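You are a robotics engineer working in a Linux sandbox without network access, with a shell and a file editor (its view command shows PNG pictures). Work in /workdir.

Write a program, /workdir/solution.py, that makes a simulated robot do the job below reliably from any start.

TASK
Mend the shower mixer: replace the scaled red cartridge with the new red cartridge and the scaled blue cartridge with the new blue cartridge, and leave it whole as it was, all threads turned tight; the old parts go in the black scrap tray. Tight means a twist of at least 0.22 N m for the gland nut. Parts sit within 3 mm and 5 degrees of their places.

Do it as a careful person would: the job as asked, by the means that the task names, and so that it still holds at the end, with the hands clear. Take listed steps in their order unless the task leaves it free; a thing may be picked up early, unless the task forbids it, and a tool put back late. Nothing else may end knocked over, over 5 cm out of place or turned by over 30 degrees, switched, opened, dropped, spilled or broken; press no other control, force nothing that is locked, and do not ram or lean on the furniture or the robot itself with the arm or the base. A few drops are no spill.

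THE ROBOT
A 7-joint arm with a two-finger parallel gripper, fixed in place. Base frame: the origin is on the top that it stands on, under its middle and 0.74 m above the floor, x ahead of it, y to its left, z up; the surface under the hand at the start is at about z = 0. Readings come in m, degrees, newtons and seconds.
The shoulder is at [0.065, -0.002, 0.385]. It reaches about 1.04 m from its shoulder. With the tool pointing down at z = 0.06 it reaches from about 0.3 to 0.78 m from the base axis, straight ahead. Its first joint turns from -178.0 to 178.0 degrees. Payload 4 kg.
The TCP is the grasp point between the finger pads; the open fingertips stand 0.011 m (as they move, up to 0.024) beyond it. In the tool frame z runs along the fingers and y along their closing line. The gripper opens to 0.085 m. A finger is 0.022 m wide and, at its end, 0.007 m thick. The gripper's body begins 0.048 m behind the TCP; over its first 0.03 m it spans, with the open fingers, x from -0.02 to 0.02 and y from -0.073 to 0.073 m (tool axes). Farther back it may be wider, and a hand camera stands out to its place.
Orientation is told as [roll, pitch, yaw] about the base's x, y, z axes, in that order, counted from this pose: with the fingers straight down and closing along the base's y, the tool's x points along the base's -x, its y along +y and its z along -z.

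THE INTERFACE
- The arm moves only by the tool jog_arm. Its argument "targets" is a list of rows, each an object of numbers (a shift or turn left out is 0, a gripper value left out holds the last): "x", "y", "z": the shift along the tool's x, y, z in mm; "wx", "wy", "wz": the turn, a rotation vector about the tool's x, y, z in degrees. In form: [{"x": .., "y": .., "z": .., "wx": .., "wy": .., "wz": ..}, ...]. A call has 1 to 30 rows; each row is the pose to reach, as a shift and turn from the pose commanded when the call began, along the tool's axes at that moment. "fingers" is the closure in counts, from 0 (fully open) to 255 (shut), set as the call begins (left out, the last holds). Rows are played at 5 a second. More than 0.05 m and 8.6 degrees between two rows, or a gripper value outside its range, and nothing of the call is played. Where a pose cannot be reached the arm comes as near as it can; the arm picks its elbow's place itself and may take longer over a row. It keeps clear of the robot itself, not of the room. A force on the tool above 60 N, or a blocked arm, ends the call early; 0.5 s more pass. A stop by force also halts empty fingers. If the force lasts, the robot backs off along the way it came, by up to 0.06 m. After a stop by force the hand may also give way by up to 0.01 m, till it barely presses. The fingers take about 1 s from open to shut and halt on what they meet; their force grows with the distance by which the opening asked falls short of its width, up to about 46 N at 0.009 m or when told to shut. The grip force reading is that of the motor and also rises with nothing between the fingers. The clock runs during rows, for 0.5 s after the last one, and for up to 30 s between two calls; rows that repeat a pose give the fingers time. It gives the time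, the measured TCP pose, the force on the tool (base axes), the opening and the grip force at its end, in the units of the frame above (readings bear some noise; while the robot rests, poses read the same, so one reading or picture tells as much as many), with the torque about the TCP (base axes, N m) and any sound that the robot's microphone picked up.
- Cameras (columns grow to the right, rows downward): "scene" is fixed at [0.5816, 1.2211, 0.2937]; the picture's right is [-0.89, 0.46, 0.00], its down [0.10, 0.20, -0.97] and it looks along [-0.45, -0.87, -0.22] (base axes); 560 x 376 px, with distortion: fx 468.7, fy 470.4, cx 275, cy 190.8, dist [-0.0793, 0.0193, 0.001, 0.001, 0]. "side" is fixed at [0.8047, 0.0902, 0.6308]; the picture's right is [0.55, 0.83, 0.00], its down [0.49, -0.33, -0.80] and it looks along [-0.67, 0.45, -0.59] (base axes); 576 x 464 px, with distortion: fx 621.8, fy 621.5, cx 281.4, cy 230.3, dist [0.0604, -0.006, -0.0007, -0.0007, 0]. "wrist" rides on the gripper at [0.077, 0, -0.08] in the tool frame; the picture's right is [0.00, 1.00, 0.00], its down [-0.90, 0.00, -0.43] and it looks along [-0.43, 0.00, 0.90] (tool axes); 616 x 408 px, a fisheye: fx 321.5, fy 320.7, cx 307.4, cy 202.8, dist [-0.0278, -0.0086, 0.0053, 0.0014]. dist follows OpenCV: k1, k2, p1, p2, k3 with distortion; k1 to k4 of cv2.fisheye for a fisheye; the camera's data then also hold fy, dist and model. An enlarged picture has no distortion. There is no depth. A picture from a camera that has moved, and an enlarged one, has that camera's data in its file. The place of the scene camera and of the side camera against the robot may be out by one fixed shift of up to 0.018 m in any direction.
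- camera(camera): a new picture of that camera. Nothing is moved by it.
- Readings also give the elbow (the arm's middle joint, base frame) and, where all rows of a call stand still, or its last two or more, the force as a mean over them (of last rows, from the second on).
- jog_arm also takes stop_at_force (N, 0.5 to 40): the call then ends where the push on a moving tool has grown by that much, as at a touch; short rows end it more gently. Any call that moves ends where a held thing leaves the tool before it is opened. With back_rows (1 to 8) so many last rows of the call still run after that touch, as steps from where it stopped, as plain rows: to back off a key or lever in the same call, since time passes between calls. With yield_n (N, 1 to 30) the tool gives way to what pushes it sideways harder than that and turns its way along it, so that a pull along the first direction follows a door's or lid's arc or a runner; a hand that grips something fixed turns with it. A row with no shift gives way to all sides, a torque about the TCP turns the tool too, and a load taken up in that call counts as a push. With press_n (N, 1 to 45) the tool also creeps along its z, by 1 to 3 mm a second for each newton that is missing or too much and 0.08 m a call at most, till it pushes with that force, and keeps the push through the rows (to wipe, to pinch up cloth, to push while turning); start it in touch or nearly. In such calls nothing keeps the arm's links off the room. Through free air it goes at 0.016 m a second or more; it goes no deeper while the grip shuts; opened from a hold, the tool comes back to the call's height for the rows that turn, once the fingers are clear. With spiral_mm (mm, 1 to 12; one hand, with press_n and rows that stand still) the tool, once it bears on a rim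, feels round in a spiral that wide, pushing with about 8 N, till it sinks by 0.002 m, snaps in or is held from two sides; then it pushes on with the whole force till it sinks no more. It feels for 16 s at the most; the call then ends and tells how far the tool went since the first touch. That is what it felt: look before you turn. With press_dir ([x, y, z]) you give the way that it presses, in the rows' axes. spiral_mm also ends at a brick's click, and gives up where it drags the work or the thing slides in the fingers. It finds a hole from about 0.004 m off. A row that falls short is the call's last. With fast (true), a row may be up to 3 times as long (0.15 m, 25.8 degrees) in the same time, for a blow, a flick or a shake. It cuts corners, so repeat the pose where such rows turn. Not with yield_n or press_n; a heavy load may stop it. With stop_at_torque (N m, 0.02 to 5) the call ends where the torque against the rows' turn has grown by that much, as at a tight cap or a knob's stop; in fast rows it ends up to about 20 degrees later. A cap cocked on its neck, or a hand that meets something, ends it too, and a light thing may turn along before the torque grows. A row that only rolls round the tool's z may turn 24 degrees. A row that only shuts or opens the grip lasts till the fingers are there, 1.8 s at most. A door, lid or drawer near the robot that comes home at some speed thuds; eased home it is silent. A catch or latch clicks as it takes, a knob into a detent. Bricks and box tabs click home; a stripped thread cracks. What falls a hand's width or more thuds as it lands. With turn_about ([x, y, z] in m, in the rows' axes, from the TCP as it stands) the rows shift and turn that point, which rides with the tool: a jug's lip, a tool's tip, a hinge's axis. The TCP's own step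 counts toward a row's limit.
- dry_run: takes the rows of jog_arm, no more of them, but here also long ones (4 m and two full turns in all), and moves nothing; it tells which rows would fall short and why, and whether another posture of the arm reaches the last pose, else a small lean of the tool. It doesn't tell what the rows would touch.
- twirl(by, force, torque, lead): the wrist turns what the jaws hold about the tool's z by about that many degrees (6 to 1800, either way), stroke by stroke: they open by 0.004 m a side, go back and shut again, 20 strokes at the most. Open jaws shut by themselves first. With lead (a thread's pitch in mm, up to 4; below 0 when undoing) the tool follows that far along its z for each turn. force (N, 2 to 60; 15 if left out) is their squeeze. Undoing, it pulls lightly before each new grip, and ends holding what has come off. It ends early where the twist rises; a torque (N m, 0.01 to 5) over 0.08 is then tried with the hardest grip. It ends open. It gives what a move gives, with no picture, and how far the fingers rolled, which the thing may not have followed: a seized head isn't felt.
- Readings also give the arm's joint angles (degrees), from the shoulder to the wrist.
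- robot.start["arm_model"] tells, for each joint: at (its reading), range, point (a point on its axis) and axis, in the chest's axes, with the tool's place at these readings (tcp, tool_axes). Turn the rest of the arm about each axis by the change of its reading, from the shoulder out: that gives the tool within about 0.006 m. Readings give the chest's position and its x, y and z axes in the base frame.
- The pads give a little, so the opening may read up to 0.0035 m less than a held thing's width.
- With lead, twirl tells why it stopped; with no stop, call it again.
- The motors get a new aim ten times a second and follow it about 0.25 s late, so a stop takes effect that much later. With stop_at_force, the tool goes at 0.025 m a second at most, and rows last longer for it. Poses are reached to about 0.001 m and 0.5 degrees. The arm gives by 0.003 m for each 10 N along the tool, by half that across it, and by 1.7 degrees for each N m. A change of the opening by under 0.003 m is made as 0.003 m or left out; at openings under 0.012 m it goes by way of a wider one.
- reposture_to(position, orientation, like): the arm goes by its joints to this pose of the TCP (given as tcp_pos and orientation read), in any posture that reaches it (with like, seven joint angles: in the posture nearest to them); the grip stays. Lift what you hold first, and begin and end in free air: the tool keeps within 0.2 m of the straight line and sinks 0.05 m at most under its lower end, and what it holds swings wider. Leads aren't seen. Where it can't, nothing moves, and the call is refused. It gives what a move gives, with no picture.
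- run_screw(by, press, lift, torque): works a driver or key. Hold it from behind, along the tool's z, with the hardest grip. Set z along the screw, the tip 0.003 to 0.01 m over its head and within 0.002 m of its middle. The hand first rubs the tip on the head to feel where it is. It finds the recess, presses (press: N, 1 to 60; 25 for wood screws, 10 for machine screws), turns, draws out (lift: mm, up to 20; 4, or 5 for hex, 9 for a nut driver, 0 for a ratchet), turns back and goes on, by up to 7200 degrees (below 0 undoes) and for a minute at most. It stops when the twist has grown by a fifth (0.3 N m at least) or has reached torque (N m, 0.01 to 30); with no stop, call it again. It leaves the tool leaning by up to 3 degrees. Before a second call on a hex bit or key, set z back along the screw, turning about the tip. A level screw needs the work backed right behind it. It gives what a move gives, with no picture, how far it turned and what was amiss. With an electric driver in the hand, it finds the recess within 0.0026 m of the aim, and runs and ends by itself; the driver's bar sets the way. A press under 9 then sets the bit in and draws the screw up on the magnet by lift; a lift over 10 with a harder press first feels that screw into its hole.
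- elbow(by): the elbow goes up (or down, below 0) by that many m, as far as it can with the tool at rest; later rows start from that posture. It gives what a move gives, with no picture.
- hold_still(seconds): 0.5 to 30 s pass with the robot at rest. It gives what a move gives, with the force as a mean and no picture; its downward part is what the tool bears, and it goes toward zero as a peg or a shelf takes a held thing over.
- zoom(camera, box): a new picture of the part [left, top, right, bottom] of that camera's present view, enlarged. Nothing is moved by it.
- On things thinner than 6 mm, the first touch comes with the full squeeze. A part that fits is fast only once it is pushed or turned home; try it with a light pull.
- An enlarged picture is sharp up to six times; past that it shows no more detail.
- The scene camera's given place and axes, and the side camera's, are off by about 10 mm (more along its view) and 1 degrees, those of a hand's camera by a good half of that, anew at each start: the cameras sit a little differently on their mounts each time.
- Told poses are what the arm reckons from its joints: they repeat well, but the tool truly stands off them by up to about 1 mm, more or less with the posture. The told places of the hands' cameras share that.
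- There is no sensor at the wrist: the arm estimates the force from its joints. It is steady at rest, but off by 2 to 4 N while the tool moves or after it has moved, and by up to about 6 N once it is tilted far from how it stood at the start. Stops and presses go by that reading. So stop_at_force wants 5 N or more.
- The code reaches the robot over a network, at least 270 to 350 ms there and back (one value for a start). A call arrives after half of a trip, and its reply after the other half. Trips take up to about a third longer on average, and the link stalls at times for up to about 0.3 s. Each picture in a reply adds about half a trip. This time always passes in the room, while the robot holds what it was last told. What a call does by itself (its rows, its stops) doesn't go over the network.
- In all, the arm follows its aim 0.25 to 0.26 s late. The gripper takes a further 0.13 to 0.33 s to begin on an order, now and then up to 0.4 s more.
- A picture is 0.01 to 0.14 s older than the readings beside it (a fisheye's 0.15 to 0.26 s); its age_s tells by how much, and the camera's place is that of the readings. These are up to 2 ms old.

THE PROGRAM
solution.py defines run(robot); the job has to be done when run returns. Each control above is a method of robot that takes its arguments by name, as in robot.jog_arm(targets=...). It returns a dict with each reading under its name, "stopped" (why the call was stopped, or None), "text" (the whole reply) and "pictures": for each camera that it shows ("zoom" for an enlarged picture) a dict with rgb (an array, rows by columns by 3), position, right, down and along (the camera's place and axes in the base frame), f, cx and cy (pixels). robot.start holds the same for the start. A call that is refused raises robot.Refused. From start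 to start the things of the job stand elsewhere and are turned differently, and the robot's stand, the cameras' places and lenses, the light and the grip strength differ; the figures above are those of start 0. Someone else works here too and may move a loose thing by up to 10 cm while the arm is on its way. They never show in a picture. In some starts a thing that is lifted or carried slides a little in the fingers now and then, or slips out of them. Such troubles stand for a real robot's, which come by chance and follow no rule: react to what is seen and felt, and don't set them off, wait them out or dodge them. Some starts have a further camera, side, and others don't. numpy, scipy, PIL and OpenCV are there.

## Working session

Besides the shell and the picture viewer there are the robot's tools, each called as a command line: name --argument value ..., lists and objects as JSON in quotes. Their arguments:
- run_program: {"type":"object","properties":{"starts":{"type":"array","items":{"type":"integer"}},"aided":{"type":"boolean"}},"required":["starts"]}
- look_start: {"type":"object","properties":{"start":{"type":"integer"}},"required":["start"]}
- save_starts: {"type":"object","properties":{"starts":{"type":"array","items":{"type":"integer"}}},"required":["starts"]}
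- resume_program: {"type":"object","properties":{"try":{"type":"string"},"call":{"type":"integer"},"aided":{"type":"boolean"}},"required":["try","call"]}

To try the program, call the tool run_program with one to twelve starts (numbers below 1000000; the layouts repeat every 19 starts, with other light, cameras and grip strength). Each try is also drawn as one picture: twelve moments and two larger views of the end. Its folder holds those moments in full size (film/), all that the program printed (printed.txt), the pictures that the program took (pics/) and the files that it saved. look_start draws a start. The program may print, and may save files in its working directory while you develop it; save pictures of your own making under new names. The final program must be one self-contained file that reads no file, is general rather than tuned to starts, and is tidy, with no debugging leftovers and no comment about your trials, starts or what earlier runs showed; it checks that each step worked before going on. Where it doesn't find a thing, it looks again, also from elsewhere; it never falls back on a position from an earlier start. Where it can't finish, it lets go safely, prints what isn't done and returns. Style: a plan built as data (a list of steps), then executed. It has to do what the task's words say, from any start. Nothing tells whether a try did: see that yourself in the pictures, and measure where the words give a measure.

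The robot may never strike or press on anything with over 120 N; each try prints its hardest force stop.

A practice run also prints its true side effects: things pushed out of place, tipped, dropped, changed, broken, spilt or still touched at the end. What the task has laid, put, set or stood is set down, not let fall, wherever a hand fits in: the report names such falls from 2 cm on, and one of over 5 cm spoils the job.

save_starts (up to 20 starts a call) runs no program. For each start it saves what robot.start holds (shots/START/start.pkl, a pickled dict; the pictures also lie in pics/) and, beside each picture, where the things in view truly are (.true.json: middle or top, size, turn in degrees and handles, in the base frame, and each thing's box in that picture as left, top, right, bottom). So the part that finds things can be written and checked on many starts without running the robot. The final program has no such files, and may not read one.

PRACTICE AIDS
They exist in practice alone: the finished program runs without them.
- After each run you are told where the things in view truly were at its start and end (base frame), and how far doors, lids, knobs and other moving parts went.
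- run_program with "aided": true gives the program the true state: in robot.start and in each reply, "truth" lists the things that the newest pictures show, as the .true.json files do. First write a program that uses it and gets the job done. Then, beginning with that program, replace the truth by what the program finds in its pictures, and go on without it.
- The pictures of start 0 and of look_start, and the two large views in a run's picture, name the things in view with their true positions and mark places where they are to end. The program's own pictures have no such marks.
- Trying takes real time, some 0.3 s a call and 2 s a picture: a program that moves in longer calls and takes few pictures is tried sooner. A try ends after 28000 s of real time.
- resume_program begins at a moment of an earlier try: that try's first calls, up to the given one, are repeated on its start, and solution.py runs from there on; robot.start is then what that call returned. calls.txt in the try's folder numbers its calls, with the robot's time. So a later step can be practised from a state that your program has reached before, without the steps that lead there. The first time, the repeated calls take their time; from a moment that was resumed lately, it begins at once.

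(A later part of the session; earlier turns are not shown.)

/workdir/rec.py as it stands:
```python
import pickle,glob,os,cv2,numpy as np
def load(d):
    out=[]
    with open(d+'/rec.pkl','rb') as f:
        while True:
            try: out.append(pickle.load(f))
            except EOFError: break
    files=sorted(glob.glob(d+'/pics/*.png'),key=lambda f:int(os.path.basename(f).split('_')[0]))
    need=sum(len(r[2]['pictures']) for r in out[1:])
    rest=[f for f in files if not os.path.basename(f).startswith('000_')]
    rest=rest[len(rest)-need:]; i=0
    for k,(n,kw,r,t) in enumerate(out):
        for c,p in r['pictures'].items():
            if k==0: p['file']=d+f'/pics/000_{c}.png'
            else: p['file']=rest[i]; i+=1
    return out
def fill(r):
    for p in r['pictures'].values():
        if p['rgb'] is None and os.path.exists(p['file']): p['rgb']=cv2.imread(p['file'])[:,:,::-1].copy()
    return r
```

```bash
cd /workdir; d=$(ls -d runs/* | tail -1); cut -c1-170 $d/log.txt
```

```text
start 3.6 [250.2 500.2 380.2] e [0.1 0.1 0.1] yaw -140.4 F [-0.4, 0.1, -0.1] Tz -0.02 gap 0.0853 q [68, -3, -31]  
handle 10.5 [159.3 467.8 110.2] e [-0.5 -0.   0.2] yaw -178.9 F [0.8, 1.7, 0.8] Tz 0.01 gap 0.0418 q [82, 6, -70]  
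down 18.2 [299.6 470.9  27.5] e [-0.1  1.  -0. ] yaw -179.0 F [0.4, 0.6, 0.6] Tz 0.05 gap 0.0418 q [65, 4, -56] stopped in row 3: the force on the tool  
handle 27.8 [158.4 567.7 110.2] e [ 0.3 -0.3  0.3] yaw -179.0 F [0.8, -0.5, 1.5] Tz -0.06 gap 0.0418 q [84, 6, -74]  
down 35.7 [300.2 570.4  28. ] e [0.1 0.3 0. ] yaw -179.0 F [0.7, 0.6, 0.5] Tz 0.08 gap 0.0418 q [70, 6, -62] stopped in row 3: the force on the tool  
plate 56.5 [390.  580.2  20.2] e [0.1 0.4 0.5] yaw -89.2 F [1.0, 0.6, 1.8] Tz 0.06 gap 0.0561 q [55, -15, 22]  
at nut 67.8 [158.6 568.   73.6] e [ 0.3  0.  -0.3] yaw 121.3 F [1.6, 0.5, 1.8] Tz 0.16 gap 0.0701 q [90, 18, -124]  
gripped 70.6 [158.2 567.7  74. ] e [-0.1 -0.3  0.1] yaw 121.1 F [0.6, 2.7, 1.4] Tz 0.1 gap 0.0387 q [90, 18, -124]  
undo 75.9 [158.2 567.7  75.8] e [-0.1 -0.3  0.3] yaw 61.1 F [2.8, -1.4, 1.3] Tz -0.35 gap 0.0387 q [54, -60, 121]  
back 82.8 [157.7 568.5  76.8] e [-0.6  0.5  1.3] yaw 121.0 F [1.4, 0.8, 0.0] Tz -0.16 gap 0.0564 q [105, 50, -104]  
undo 90.3 [158.4 567.7  77.8] e [ 0.1 -0.3  0.6] yaw 61.4 F [-1.0, 0.7, -1.5] Tz -0.05 gap 0.0387 q [57, -49, 126]  
back 97.1 [157.5 568.1  77.7] e [-0.8  0.1  0.5] yaw 121.1 F [1.5, 1.7, 0.1] Tz -0.07 gap 0.0564 q [106, 54, -101]  
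undo 104.7 [158.4 567.6  79.3] e [ 0.1 -0.4  0.4] yaw 61.2 F [-0.4, 0.7, -0.1] Tz -0.14 gap 0.0387 q [59, -43, 129]  
back 111.6 [158.9 567.8  79.8] e [ 0.6 -0.2  0.9] yaw 121.1 F [1.0, 1.5, 1.1] Tz -0.12 gap 0.0564 q [106, 53, -102]  
undo 118.5 [158.3 567.5  80.6] e [ 0.  -0.5  0.1] yaw 61.1 F [0.4, 0.2, 0.3] Tz 0.03 gap 0.0387 q [60, -40, 131]  
pull 120.0 [158.6 567.4  86.8] e [ 0.3 -0.6  0.3] yaw 61.1 F [0.5, 0.2, -2.5] Tz -0.19 gap 0.0387 q [60, -40, 131]  
      [('shower mix', [0.159, 0.518, 0.03], 91.0, 0), ('gland nut', [0.16, 0.468, 0.06], 91.0, 0), ('gland nut', [0.159, 0.568, 0.126], -149.0, 0)]
on 138.3 [158.7 568.4  85.8] e [0.3 0.4 0. ] yaw 60.9 F [1.1, 0.3, 0.7] Tz 0.05 gap 0.0387 q [54, -57, 123] stopped in row 4: the force on the tool  
in 140.8 [158.5 567.7  85.2] e [ 0.1 -0.3 -0.3] yaw 1.3 F [0.3, 0.2, -1.1] Tz 0.0 gap 0.0387 q [71, -18, 87]  
in 142.5 [158.9 567.8  85. ] e [ 0.5 -0.2 -0.1] yaw -59.1 F [1.3, 1.3, -1.9] Tz -0.15 gap 0.0387 q [80, 0, 41]  
in 145.0 [158.3 568.2  84.8] e [-0.1  0.2 -0. ] yaw -118.8 F [1.2, -0.4, -3.1] Tz -0.13 gap 0.0387 q [89, 16, -5]  
in 147.2 [158.1 567.9  84.1] e [-0.3 -0.1 -0.4] yaw -178.9 F [1.8, -0.7, -0.1] Tz -0.1 gap 0.0387 q [98, 36, -51]  
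in 149.0 [158.2 568.1  84.1] e [-0.2  0.1 -0. ] yaw 121.1 F [0.6, 0.5, -0.8] Tz 0.07 gap 0.0387 q [106, 53, -102]  
regrip 157.9 [158.5 568.4  84.4] e [0.1 0.4 0.3] yaw 61.0 F [1.2, 0.0, 0.3] Tz 0.06 gap 0.0391 q [55, -54, 124]  
      [('shower mix', [0.159, 0.518, 0.03], 91.0, 0), ('gland nut', [0.16, 0.468, 0.06], 91.0, 0), ('gland nut', [0.158, 0.568, 0.066], -89.0, 0)]
in 163.8 [157.9 568.2  82.7] e [-0.5  0.2  0.2] yaw 121.0 F [-0.7, 2.8, -0.9] Tz -0.02 gap 0.0387 q [102, 44, -107]  
regrip 172.4 [158.2 567.7  82.9] e [-0.2 -0.3  0.4] yaw 61.1 F [0.8, 0.5, 0.9] Tz -0.09 gap 0.0387 q [57, -49, 126]  
      [('shower mix', [0.159, 0.518, 0.03], 91.0, 0), ('gland nut', [0.16, 0.468, 0.06], 91.0, 0), ('gland nut', [0.158, 0.568, 0.064], -29.0, 0)]
in 179.5 [158.2 567.7  81. ] e [-0.2 -0.3  0.2] yaw 120.9 F [-1.2, -0.5, -0.1] Tz -0.04 gap 0.0387 q [104, 48, -104]  
regrip 188.4 [158.3 568.   81.4] e [-0.1  0.   0.6] yaw 61.0 F [1.0, -0.2, 0.9] Tz -0.2 gap 0.0387 q [55, -55, 123]  
      [('shower mix', [0.159, 0.518, 0.03], 91.0, 0), ('gland nut', [0.16, 0.468, 0.06], 91.0, 0), ('gland nut', [0.158, 0.568, 0.063], 31.0, 0)]
tight 190.3 [158.4 567.9  81.3] e [-0.  -0.1  0.6] yaw 51.1 F [0.6, 0.5, 2.5] Tz 0.04 gap 0.0387 q [55, -54, 114]  
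tight 191.7 [158.4 567.9  81.3] e [-0.  -0.1  0.6] yaw 41.2 F [-0.5, 0.4, 0.5] Tz -0.06 gap 0.0387 q [56, -52, 105]  
tight 193.0 [158.4 567.9  81.2] e [-0.  -0.1  0.6] yaw 30.9 F [1.1, 0.1, 3.2] Tz -0.05 gap 0.0387 q [57, -50, 95]  
tight 194.2 [158.4 567.8  81.2] e [-0.  -0.2  0.6] yaw 21.2 F [1.0, -0.7, 2.9] Tz 0.11 gap 0.0387 q [57, -48, 86]  
tight 195.6 [158.4 567.8  81.1] e [-0.  -0.2  0.6] yaw 11.0 F [1.6, -0.4, 3.5] Tz -0.01 gap 0.0387 q [58, -46, 77]  
tight 196.8 [158.4 567.7  81. ] e [-0.  -0.3  0.5] yaw 1.1 F [0.7, -0.5, 3.4] Tz -0.11 gap 0.0387 q [58, -45, 68]  
tight 198.1 [158.4 567.7  81. ] e [-0.  -0.3  0.6] yaw -8.9 F [1.8, 0.9, 3.8] Tz -0.06 gap 0.0387 q [59, -43, 59]  
tight 199.4 [158.4 567.6  80.9] e [-0.  -0.4  0.5] yaw -19.0 F [0.8, -0.4, 3.0] Tz 0.13 gap 0.0387 q [60, -41, 50]  
tight 200.7 [158.4 567.6  80.9] e [-0.  -0.4  0.6] yaw -28.7 F [0.5, 0.9, 4.1] Tz -0.02 gap 0.0387 q [61, -39, 42]  
tight 202.0 [158.3 567.6  80.8] e [-0.1 -0.4  0.6] yaw -38.8 F [1.0, 0.9, 4.4] Tz 0.12 gap 0.0387 q [62, -37, 33]  
tight 203.3 [158.3 567.6  80.8] e [-0.1 -0.4  0.6] yaw -48.8 F [1.0, 0.5, 5.1] Tz -0.03 gap 0.0387 q [63, -34, 24]  
tight 204.6 [158.3 567.6  80.7] e [-0.1 -0.4  0.6] yaw -58.9 F [1.7, -0.1, 4.0] Tz -0.15 gap 0.0387 q [64, -32, 16]  
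tight 205.9 [158.2 567.6  80.6] e [-0.2 -0.4  0.5] yaw -68.9 F [2.8, 1.1, 1.9] Tz -0.17 gap 0.0387 q [65, -30, 7]  
tight 207.2 [158.3 567.6  80.3] e [-0.1 -0.4  0.3] yaw -78.8 F [2.5, 0.6, 2.8] Tz 0.04 gap 0.0387 q [66, -28, -1]  
tight 208.6 [158.3 567.6  80.3] e [-0.1 -0.4  0.3] yaw -88.8 F [1.7, 0.6, 1.8] Tz 0.0 gap 0.0387 q [66, -26, -10]  
tight 209.9 [158.3 567.6  80.1] e [-0.1 -0.4  0.2] yaw -98.7 F [3.0, -1.3, 2.7] Tz -0.1 gap 0.0387 q [68, -24, -18]  
tight 211.2 [158.2 567.6  79.8] e [-0.2 -0.4 -0.1] yaw -109.2 F [2.2, -1.4, 4.4] Tz -0.17 gap 0.0387 q [69, -21, -27]  
tight 212.5 [158.3 567.5  79.8] e [-0.1 -0.5 -0. ] yaw -119.1 F [2.1, -0.1, 3.4] Tz -0.05 gap 0.0387 q [70, -19, -35]  
tight 213.8 [158.3 567.6  79.8] e [-0.1 -0.4  0.1] yaw -128.8 F [-0.3, 0.1, 2.7] Tz -0.21 gap 0.0387 q [72, -16, -43]  
tight 215.1 [158.3 567.6  79.7] e [-0.1 -0.4  0. ] yaw -139.1 F [1.6, -0.2, 2.2] Tz -0.1 gap 0.0387 q [73, -14, -51]  
tight 216.4 [158.3 567.6  79.6] e [-0.1 -0.4 -0. ] yaw -148.9 F [0.3, -0.1, 3.8] Tz 0.0 gap 0.0387 q [74, -11, -58]  
tight 217.7 [158.3 567.6  79.5] e [-0.1 -0.4 -0.1] yaw -158.8 F [0.7, -0.5, 2.5] Tz 0.01 gap 0.0387 q [75, -9, -66]  
tight 218.9 [158.3 567.6  79.5] e [-0.1 -0.4 -0. ] yaw -168.8 F [0.8, -1.5, 2.2] Tz -0.05 gap 0.0387 q [77, -6, -74]  
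tight 220.2 [158.4 567.6  79.4] e [-0.  -0.4 -0.1] yaw -178.9 F [0.4, 0.3, 1.6] Tz 0.01 gap 0.0387 q [78, -4, -82]  
tight 221.5 [158.4 567.6  79.3] e [-0.  -0.4 -0.1] yaw 171.2 F [2.3, -0.3, 2.5] Tz -0.03 gap 0.0387 q [79, -1, -90]  
tight 222.8 [158.4 567.7  79. ] e [-0.  -0.3 -0.4] yaw 161.0 F [0.4, 0.7, 2.7] Tz 0.01 gap 0.0387 q [80, 0, -99]  
tight 224.1 [158.4 567.7  78.9] e [-0.  -0.3 -0.4] yaw 151.0 F [-0.1, 0.4, 2.7] Tz -0.09 gap 0.0387 q [81, 3, -106]  
tight 225.4 [158.3 567.7  78.9] e [-0.1 -0.3 -0.3] yaw 141.2 F [2.8, -0.9, 3.8] Tz -0.11 gap 0.0387 q [83, 5, -114]  
      [('shower mix', [0.159, 0.518, 0.03], 91.0, 0), ('gland nut', [0.16, 0.468, 0.06], 91.0, 0), ('gland nut', [0.158, 0.568, 0.061], 111.0, 0)]
open 228.4 [158.4 567.7  78.8] e [-0.  -0.3 -0.4] yaw 141.2 F [1.1, 1.1, 0.2] Tz -0.02 gap 0.0564 q [83, 5, -114]  
      [('shower mix', [0.159, 0.518, 0.03], 91.0, 0), ('gland nut', [0.16, 0.468, 0.06], 91.0, 0), ('gland nut', [0.158, 0.568, 0.061], 111.0, 0)]
      [('shower mix', [0.159, 0.518, 0.03], 91.0, 0), ('cover plat', [0.159, 0.518, 0.117], 91.0, 0), ('scaled blu', [0.158, 0.568, 0.075], 91.0, 0)]
plate on 250.0 [159.  517.6  94.3] e [-0.  -0.3  0. ] yaw -89.0 F [1.1, 0.4, 1.9] Tz 0.28 gap 0.0561 q [67, -21, -8] stopped in row 23: the force on the tool 
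      [('shower mix', [0.159, 0.518, 0.03], 91.0, 0), ('cover plat', [0.159, 0.518, 0.077], 91.0, 1)]
      [('shower mix', [0.159, 0.518, 0.03], 91.0, 0), ('red topped', [0.16, 0.468, 0.142], 91.0, 0)]
handle 266.4 [160.2 467.6 119.5] e [ 0.3 -0.3 -0.7] yaw -179.2 F [1.3, 0.8, 0.7] Tz 0.1 gap 0.0418 q [79, 2, -75]  
push 267.6 [160.2 467.5 118.2] e [ 0.3 -0.4 -0.5] yaw -179.2 F [0.5, 0.5, 0.5] Tz 0.04 gap 0.0418 q [79, 2, -75]  
push 268.7 [160.3 467.7 117. ] e [ 0.4 -0.2 -0.1] yaw -179.2 F [0.5, -0.2, 0.8] Tz -0.07 gap 0.0418 q [79, 2, -75]  
push 269.7 [160.3 467.7 115.8] e [ 0.4 -0.2  0.1] yaw -179.2 F [0.4, -0.1, 0.7] Tz 0.07 gap 0.0418 q [79, 2, -75]  
push 270.8 [160.2 467.4 114.3] e [ 0.3 -0.5  0.1] yaw -179.2 F [-0.2, 0.0, 1.2] Tz 0.06 gap 0.0418 q [79, 2, -75]  
push 271.9 [160.5 467.7 112.9] e [ 0.6 -0.2  0.3] yaw -179.2 F [-0.3, 0.3, 0.5] Tz -0.08 gap 0.0418 q [79, 2, -75]  
push 273.0 [160.1 467.9 111.1] e [ 0.2  0.  -0. ] yaw -179.1 F [0.5, 0.0, 0.5] Tz -0.14 gap 0.0418 q [79, 2, -75]  
push 274.8 [160.4 468.  110.3] e [0.5 0.1 0.6] yaw -179.1 F [0.3, -0.8, 3.6] Tz -0.08 gap 0.0418 q [79, 2, -75]  
push 275.9 [160.3 467.9 110.2] e [0.4 0.  2.1] yaw -179.2 F [0.9, -0.9, 7.1] Tz -0.07 gap 0.0418 q [79, 2, -75]  
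push 276.9 [160.4 468.1 110.2] e [0.5 0.2 3.6] yaw -179.2 F [0.1, -2.5, 9.6] Tz -0.06 gap 0.0418 q [79, 2, -75]  
push 278.1 [160.5 468.1 110.1] e [0.6 0.2 5. ] yaw -179.2 F [0.4, -2.9, 13.3] Tz -0.07 gap 0.0418 q [79, 2, -75]  
push 279.1 [160.5 468.2 110.1] e [0.6 0.3 6.5] yaw -179.2 F [0.4, -3.4, 15.2] Tz -0.07 gap 0.0418 q [79, 2, -75]  
push 280.2 [160.6 468.3 110. ] e [0.7 0.4 7.9] yaw -179.2 F [0.1, -4.7, 19.2] Tz -0.07 gap 0.0418 q [79, 2, -75]  
push 281.3 [160.4 467.4 109.1] e [ 0.5 -0.5  8.5] yaw -179.2 F [-0.1, -5.6, 19.1] Tz 0.21 gap 0.0418 q [79, 2, -75]  snap
push 282.4 [160.4 467.4 109.1] e [ 0.5 -0.5 10. ] yaw -179.2 F [-1.2, -7.3, 23.3] Tz 0.18 gap 0.0418 q [79, 2, -75]  
      [('shower mix', [0.159, 0.518, 0.03], 91.0, 0), ('red topped', [0.16, 0.468, 0.101], 91.0, 0)]
      [('red topped', [0.16, 0.468, 0.101], 91.0, 0)]
```

```bash
cd /workdir; python3 -c "
import rec
R=rec.load('runs/009_start12'); pt=0;pr=0; out=[]
for i,(n,kw,r,t) in enumerate(R):
    if 't' in r: out.append('%d:%s%d %.1f/%.1f'%(i,'G' if 'fingers' in kw else 'J',len(kw.get('targets',[])),r['t']-pt,t-pr)); pt=r['t']
    else: out.append('%d:%s %.1f'%(i,n[0],t-pr))
    pr=t
print(' | '.join(out)); print(t)
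"; grep -n -B1 -A1 ' 225.4 s' runs/009_start12/calls.txt
```

```text
0:J0 0.0/0.0 | 1:J14 3.6/6.1 | 2:J7 2.3/4.0 | 3:c 3.2 | 4:J3 2.0/2.8 | 5:G1 2.6/8.5 | 6:J5 1.8/7.6 | 7:c 3.5 | 8:z 3.7 | 9:J10 4.1/8.6 | 10:J3 1.8/4.7 | 11:G1 1.4/3.8 | 12:J4 1.8/3.4 | 13:J5 1.9/3.5 | 14:c 3.1 | 15:J3 2.0/2.6 | 16:G1 2.5/9.9 | 17:J6 2.1/7.4 | 18:c 3.4 | 19:z 3.1 | 20:J10 4.1/8.7 | 21:J3 1.7/4.3 | 22:G1 1.7/4.1 | 23:J4 1.8/2.5 | 24:G1 1.7/2.5 | 25:J8 2.4/4.2 | 26:c 2.4 | 27:J3 2.2/3.2 | 28:G1 2.4/7.0 | 29:J6 2.1/8.4 | 30:c 3.1 | 31:J12 4.0/10.0 | 32:J8 2.5/6.7 | 33:G1 1.5/3.9 | 34:J4 1.8/3.8 | 35:J11 3.2/8.0 | 36:c 2.8 | 37:z 2.7 | 38:J6 3.3/5.0 | 39:J3 1.5/4.2 | 40:G1 2.8/10.2 | 41:J20 5.3/30.7 | 42:G1 1.8/6.4 | 43:J14 5.1/8.2 | 44:G1 2.4/9.4 | 45:J20 5.1/29.4 | 46:G1 1.7/5.7 | 47:J14 5.1/8.4 | 48:G1 2.4/8.0 | 49:J20 5.2/31.7 | 50:G1 1.6/7.0 | 51:J14 5.3/7.9 | 52:G1 1.7/5.8 | 53:J20 5.2/27.9 | 54:J3 1.5/6.8 | 55:J5 1.9/6.1 | 56:c 2.8 | 57:J11 4.9/16.1 | 58:c 4.0 | 59:z 3.6 | 60:z 3.2 | 61:J11 6.7/18.0 | 62:J7 3.1/10.6 | 63:J6 1.7/5.7 | 64:J4 2.5/10.0 | 65:J4 1.7/8.7 | 66:J4 2.5/13.8 | 67:J4 2.2/12.3 | 68:J4 1.8/8.7 | 69:G1 1.6/6.2 | 70:J14 5.1/8.3 | 71:G1 2.2/8.2 | 72:c 4.6 | 73:J20 5.9/31.1 | 74:G1 1.5/5.7 | 75:J14 5.4/8.4 | 76:G1 1.7/6.4 | 77:c 3.7 | 78:J20 7.1/46.1 | 79:G1 1.7/7.0 | 80:J14 5.3/10.0 | 81:G1 1.9/6.8 | 82:c 4.6 | 83:J2 1.9/9.3 | 84:J2 1.4/8.3 | 85:J2 1.3/8.5 | 86:J2 1.2/7.3 | 87:J2 1.4/8.3 | 88:J2 1.2/8.8 | 89:J2 1.3/8.4 | 90:J2 1.3/9.0 | 91:J2 1.3/8.3 | 92:J2 1.3/10.0 | 93:J2 1.3/11.5 | 94:J2 1.3/8.9 | 95:J2 1.3/9.9 | 96:J2 1.3/9.2 | 97:J2 1.4/9.1 | 98:J2 1.3/8.8 | 99:J2 1.3/8.4 | 100:J2 1.3/8.7 | 101:J2 1.3/8.8 | 102:J2 1.3/10.0 | 103:J2 1.3/9.0 | 104:J2 1.3/8.7 | 105:J2 1.2/9.0 | 106:J2 1.3/8.2 | 107:J2 1.3/7.7 | 108:J2 1.3/6.8 | 109:J2 1.3/7.4 | 110:J2 1.3/7.7 | 111:c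 4.7 | 112:G1 3.0/11.1 | 113:c 2.6 | 114:J3 2.9/4.0 | 115:G1 1.5/2.1 | 116:J20 5.6/9.4 | 117:G1 2.2/5.4 | 118:J12 3.4/8.7 | 119:c 2.7 | 120:J25 6.0/15.5 | 121:G1 1.7/5.0 | 122:c 3.0 | 123:J17 4.9/7.1 | 124:G1 2.4/5.3 | 125:J10 3.0/9.1 | 126:c 2.9 | 127:J15 4.4/11.5 | 128:J1 1.2/4.0 | 129:J1 1.1/3.2 | 130:J1 1.0/3.2 | 131:J1 1.1/3.5 | 132:J1 1.1/4.7 | 133:J1 1.1/6.0 | 134:J1 1.8/10.9 | 135:J1 1.1/5.8 | 136:J1 1.0/6.4 | 137:J1 1.2/6.1 | 138:J1 1.0/6.2 | 139:J1 1.1/5.9 | 140:J1 1.1/6.0 | 141:J1 1.1/6.8 | 142:c 4.3 | 143:J2 1.9/8.4 | 144:G1 2.1/8.4 | 145:c 2.7
1130.8683030605316
109-109 224.1 s jog_arm
110:110 225.4 s jog_arm
111-111 225.7 s camera
```

```bash
cd /workdir; ls -la . src runs; cat src/a_geom.py; cat src/b_arm.py; cat src/z_dev.py; cat rec.py; cat mont.py
```

```text
.:
total 56
drwxr-xr-x  8 agent agent  4096 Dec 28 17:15 .
drwxr-xr-x 22 root  root   4096 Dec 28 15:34 ..
-rw-r--r--  1 agent agent  3659 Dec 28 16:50 lib0.py
-rw-r--r--  1 agent agent   797 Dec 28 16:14 mont.py
drwxr-xr-x  2 agent agent  4096 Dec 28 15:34 pics
-rw-r--r--  1 agent agent   823 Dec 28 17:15 rec.py
drwxr-xr-x 14 agent agent  4096 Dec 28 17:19 runs
drwxr-xr-x 31 agent agent  4096 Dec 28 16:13 shots
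-rw-r--r--  1 agent agent 11469 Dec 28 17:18 solution.py
drwxr-xr-x  2 agent agent  4096 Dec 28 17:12 src
drwxr-xr-x  3 agent agent  4096 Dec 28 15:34 start0
drwxr-xr-x  2 agent agent  4096 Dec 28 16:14 tmp

runs:
total 56
drwxr-xr-x 14 agent agent 4096 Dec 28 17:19 .
drwxr-xr-x  8 agent agent 4096 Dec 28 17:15 ..
drwxr-xr-x  4 agent agent 4096 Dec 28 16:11 002_start0
drwxr-xr-x  4 agent agent 4096 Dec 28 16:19 004_start0
drwxr-xr-x  4 agent agent 4096 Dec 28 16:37 005_start0
drwxr-xr-x  4 agent agent 4096 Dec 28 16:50 006_start0
drwxr-xr-x  4 agent agent 4096 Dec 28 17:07 007_start0
drwxr-xr-x  4 agent agent 4096 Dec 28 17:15 008_start0
drwxr-xr-x  4 agent agent 4096 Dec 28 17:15 008_start1
drwxr-xr-x  4 agent agent 4096 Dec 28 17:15 008_start2
drwxr-xr-x  4 agent agent 4096 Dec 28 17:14 008_start3
drwxr-xr-x  4 agent agent 4096 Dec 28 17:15 008_start4
drwxr-xr-x  4 agent agent 4096 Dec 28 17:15 008_start8
drwxr-xr-x  4 agent agent 4096 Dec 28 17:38 009_start12

src:
total 24
drwxr-xr-x 2 agent agent 4096 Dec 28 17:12 .
drwxr-xr-x 8 agent agent 4096 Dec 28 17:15 ..
-rw-r--r-- 1 agent agent 1811 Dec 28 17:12 a_geom.py
-rw-r--r-- 1 agent agent 5479 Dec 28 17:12 b_arm.py
-rw-r--r-- 1 agent agent  717 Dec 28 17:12 z_dev.py
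import cv2
import numpy as np
from scipy import ndimage
from scipy.spatial.transform import Rotation

# ---------------------------------------------------------------- geometry

UP = np.array([0.0, 0.0, 1.0])


def unit(v):
    v = np.asarray(v, float)
    return v / np.maximum(np.linalg.norm(v, axis=-1, keepdims=True), 1e-12)


def shift(x=0.0, y=0.0, z=0.0):
    pose = np.eye(4)
    pose[:3, 3] = x, y, z
    return pose


def turn(x=0.0, y=0.0, z=0.0):
    """The pose that turns by a rotation vector in degrees."""
    pose = np.eye(4)
    pose[:3, :3] = cv2.Rodrigues(np.radians([float(x), float(y), float(z)]))[0]
    return pose


def inverse(pose):
    out = np.eye(4)
    out[:3, :3] = pose[:3, :3].T
    out[:3, 3] = -pose[:3, :3].T @ pose[:3, 3]
    return out


def apply(pose, points):
    return np.asarray(points, float) @ pose[:3, :3].T + pose[:3, 3]


def rotvec(pose):
    return Rotation.from_matrix(pose[:3, :3]).as_rotvec(degrees=True)


def heading(v):
    return float(np.degrees(np.arctan2(v[1], v[0])))


def direction(degrees):
    return np.array([np.cos(np.radians(degrees)), np.sin(np.radians(degrees)), 0.0])


def wrap(degrees, period=360.0):
    return (degrees + period / 2) % period - period / 2


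def angle(a, b):
    return float(np.degrees(np.arccos(np.clip(unit(a) @ unit(b), -1, 1))))


def distance(a, b):
    return float(np.linalg.norm(a[:3, 3] - b[:3, 3]))


def raised(pose, by):
    return shift(z=by) @ pose


def at_height(pose, z):
    return raised(pose, z - pose[2, 3])


def standing(x, y, z=0.0, yaw=0.0):
    return shift(x, y, z) @ turn(z=yaw)


def hand_pose(point, yaw, lean=0.0):
    """Fingers down at a point with the camera towards yaw; they lean towards the camera's side."""
    return shift(*point) @ turn(z=yaw) @ turn(x=180) @ turn(y=lean)


# ---------------------------------------------------------------- the arm

SHOULDER = np.array([0.06, 0.0, 0.385])
UPPER_ARM, FOREARM, WRIST_TO_TCP = 0.4208, 0.3143, 0.3095
FULL_OPENING = 0.085


class Trouble(Exception):
    """A step did not work out as planned."""


def azimuth(point):
    return heading(np.asarray(point)[:2] - SHOULDER[:2])


def posture(pose):
    """For the elbow-up posture: the stretch in m, the wrist's bend and the last joint's angle."""
    along = pose[:3, 2]
    reach = pose[:3, 3] - WRIST_TO_TCP * along - SHOULDER
    stretch = np.linalg.norm(reach)
    line = reach / stretch
    above = unit(UP - line * line[2])
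    cosine = np.clip((FOREARM ** 2 + stretch ** 2 - UPPER_ARM ** 2) / (2 * FOREARM * stretch), -1, 1)
    forearm = cosine * line - np.sqrt(1 - cosine ** 2) * above
    hinge = unit(np.cross(forearm, along))
    roll = np.degrees(np.arctan2(hinge @ pose[:3, 0], -hinge @ pose[:3, 1]))
    return stretch, angle(forearm, along), roll


def reachable(pose, roll_limit=155):
    stretch, bend, roll = posture(pose)
    wrist = pose[:3, 3] - WRIST_TO_TCP * pose[:3, 2]
    return (0.265 < stretch < 0.731 and 14 < bend < 110 and abs(roll) < roll_limit
            and np.linalg.norm(wrist[:2] - SHOULDER[:2]) > 0.24)


def finger_reach(opening):
    """How far the fingertips stand beyond the TCP."""
    link, shut = 0.0574, -0.101
    sine = shut + opening / 2 / link
    return 0.024 + link * (np.sqrt(1 - sine ** 2) - np.sqrt(1 - shut ** 2))


def glide(start, end, step=0.045, degrees=13.0):
    """Poses along a straight line that ease in and out, and turn the way the last joint allows."""
    roll0, roll1 = posture(start)[2], posture(end)[2]
    swing = rotvec(inverse(start @ turn(z=roll0)) @ end @ turn(z=roll1))
    bend = np.linalg.norm(swing) + abs(roll1 - roll0)
    if np.linalg.norm(rotvec(inverse(start) @ end)) < 12:
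        roll0 = roll1 = 0.0
        swing = rotvec(inverse(start) @ end)
        bend = np.linalg.norm(swing)
    count = int(np.ceil(max(distance(start, end) / step, bend / degrees, 1e-6)))
    weights = np.array([1.0]) if count < 2 else np.r_[0.5, np.ones(count - 1), 0.5]
    poses = []
    for s in np.cumsum(weights) / weights.sum():
        pose = start @ turn(z=roll0) @ turn(*(swing * s)) @ turn(z=-(roll0 + s * (roll1 - roll0)))
        pose[:3, 3] = start[:3, 3] + s * (end[:3, 3] - start[:3, 3])
        poses.append(pose)
    return poses


class Arm:
    """Moves the robot by poses in the base frame and keeps track of the commanded pose."""

    def __init__(self, robot):
        self.robot = robot
        self.read(robot.start)
        self.aim = self.pose.copy()

    def read(self, reply):
        self.reply = reply
        self.pose = shift(*reply["tcp_pos"])
        self.pose[:3, :3] = (Rotation.from_euler("xyz", reply["orientation"], degrees=True).as_matrix()
                             @ np.diag([-1.0, 1.0, -1.0]))
        self.gap = reply["finger_gap"]
        self.force = np.array(reply.get("mean force", reply["force"]))
        self.torque = np.array(reply["torque"])
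        self.heard = str(reply.get("heard", ""))

    def play(self, poses, **options):
        """Runs through the poses; tells whether a force or a twist stopped the arm on the way."""
        for first in range(0, len(poses), 30):
            start, chunk = self.aim, poses[first:first + 30]
            rows = []
            for pose in chunk:
                step = inverse(start) @ pose
                values = np.r_[step[:3, 3] * 1000, rotvec(step)]
                rows.append(dict(zip(("x", "y", "z", "wx", "wy", "wz"), map(float, values))))
            self.read(self.robot.jog_arm(targets=rows, **options))
            if "out of reach" in self.reply["text"]:
                self.aim = self.pose.copy()
                raise Trouble("a pose was out of reach")
            if self.reply["stopped"]:
                self.aim = self.nearest([start] + chunk)
                return True
            self.aim = self.pose.copy() if "press_n" in options else chunk[-1]
        return False

    def nearest(self, poses):
        """The pose on a path that lies closest to where the tool has stopped."""
        def offset(a, b):
            step = inverse(a) @ b
            return np.r_[step[:3, 3], rotvec(step) * 0.002]

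        best = None
        for a, b in zip(poses, poses[1:]):
            line, here = offset(a, b), offset(a, self.pose)
            s = np.clip(line @ here / max(line @ line, 1e-12), 0, 1)
            miss = np.linalg.norm(here - s * line)
            if best is None or miss < best[0]:
                best = miss, a @ shift(*(s * line[:3])) @ turn(*(s * line[3:] / 0.002))
        return best[1] if best[0] < 0.004 else self.pose.copy()

    def move(self, *goals, step=0.045):
        """Through free air along straight lines."""
        poses, here = [], self.aim
        for goal in goals:
            if poses:
                poses.append(here)
            poses += glide(here, goal, step)
            here = goal
        if self.play(poses, fast=True):
            raise Trouble("the arm met something: " + str(self.reply["stopped"]))
        error = inverse(self.aim) @ self.pose
        self.aim = self.aim @ shift(*(0.3 * error[:3, 3])) @ turn(*(0.3 * rotvec(error)))

    def grip(self, opening):
        counts = int(np.clip(round(255 * (1 - opening / FULL_OPENING)), 0, 255))
        self.read(self.robot.jog_arm(targets=[{}], fingers=counts))




import pickle as _pickle, time as _time
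class _Rec:
    def __init__(s, robot):
        s._r = robot; s.start = robot.start; s.Refused = robot.Refused; s._f = open('rec.pkl', 'wb'); s._t = _time.time()
        s._put('start', {}, robot.start)
    def _put(s, name, kw, r):
        d = dict(r)
        d['pictures'] = {k: {a: (b if a != 'rgb' else None) for a, b in p.items()} for k, p in r.get('pictures', {}).items()}
        _pickle.dump((name, kw, d, _time.time() - s._t), s._f); s._f.flush()
    def __getattr__(s, name):
        def call(**kw):
            r = getattr(s._r, name)(**kw); s._put(name, kw, r); s.last = r
            return r
        return call
_run = run
def run(robot):
    _run(_Rec(robot))
import pickle,glob,os,cv2,numpy as np
def load(d):
    out=[]
    with open(d+'/rec.pkl','rb') as f:
        while True:
            try: out.append(pickle.load(f))
            except EOFError: break
    files=sorted(glob.glob(d+'/pics/*.png'),key=lambda f:int(os.path.basename(f).split('_')[0]))
    need=sum(len(r[2]['pictures']) for r in out[1:])
    rest=[f for f in files if not os.path.basename(f).startswith('000_')]
    rest=rest[len(rest)-need:]; i=0
    for k,(n,kw,r,t) in enumerate(out):
        for c,p in r['pictures'].items():
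            if k==0: p['file']=d+f'/pics/000_{c}.png'
            else: p['file']=rest[i]; i+=1
    return out
def fill(r):
    for p in r['pictures'].values():
        if p['rgb'] is None and os.path.exists(p['file']): p['rgb']=cv2.imread(p['file'])[:,:,::-1].copy()
    return r
import sys,cv2,numpy as np,os
def mont(files,out,cols=3,w=616):
    ims=[]
    for f in files:
        im=cv2.imread(f); s=w/im.shape[1]; im=cv2.resize(im,None,fx=s,fy=s,interpolation=cv2.INTER_AREA if s<1 else cv2.INTER_CUBIC)
        im=im[:,:w]; im=np.pad(im,((0,0),(0,w-im.shape[1]),(0,0)))
        cv2.putText(im,os.path.basename(f)[:-4],(5,16),0,0.5,(0,255,255),1); ims.append(im)
    rows=[]
    for i in range(0,len(ims),cols):
        r=ims[i:i+cols]; h=max(x.shape[0] for x in r)
        r=[np.pad(x,((0,h-x.shape[0]),(0,0),(0,0))) for x in r]
        while len(r)<min(cols,len(ims)): r.append(np.zeros((h,w,3),np.uint8))
        rows.append(np.hstack(r))
    cv2.imwrite(out,np.vstack(rows))
if __name__=='__main__':
    mont(sys.argv[3:],'tmp/m.png',int(sys.argv[1]),int(sys.argv[2]))
```

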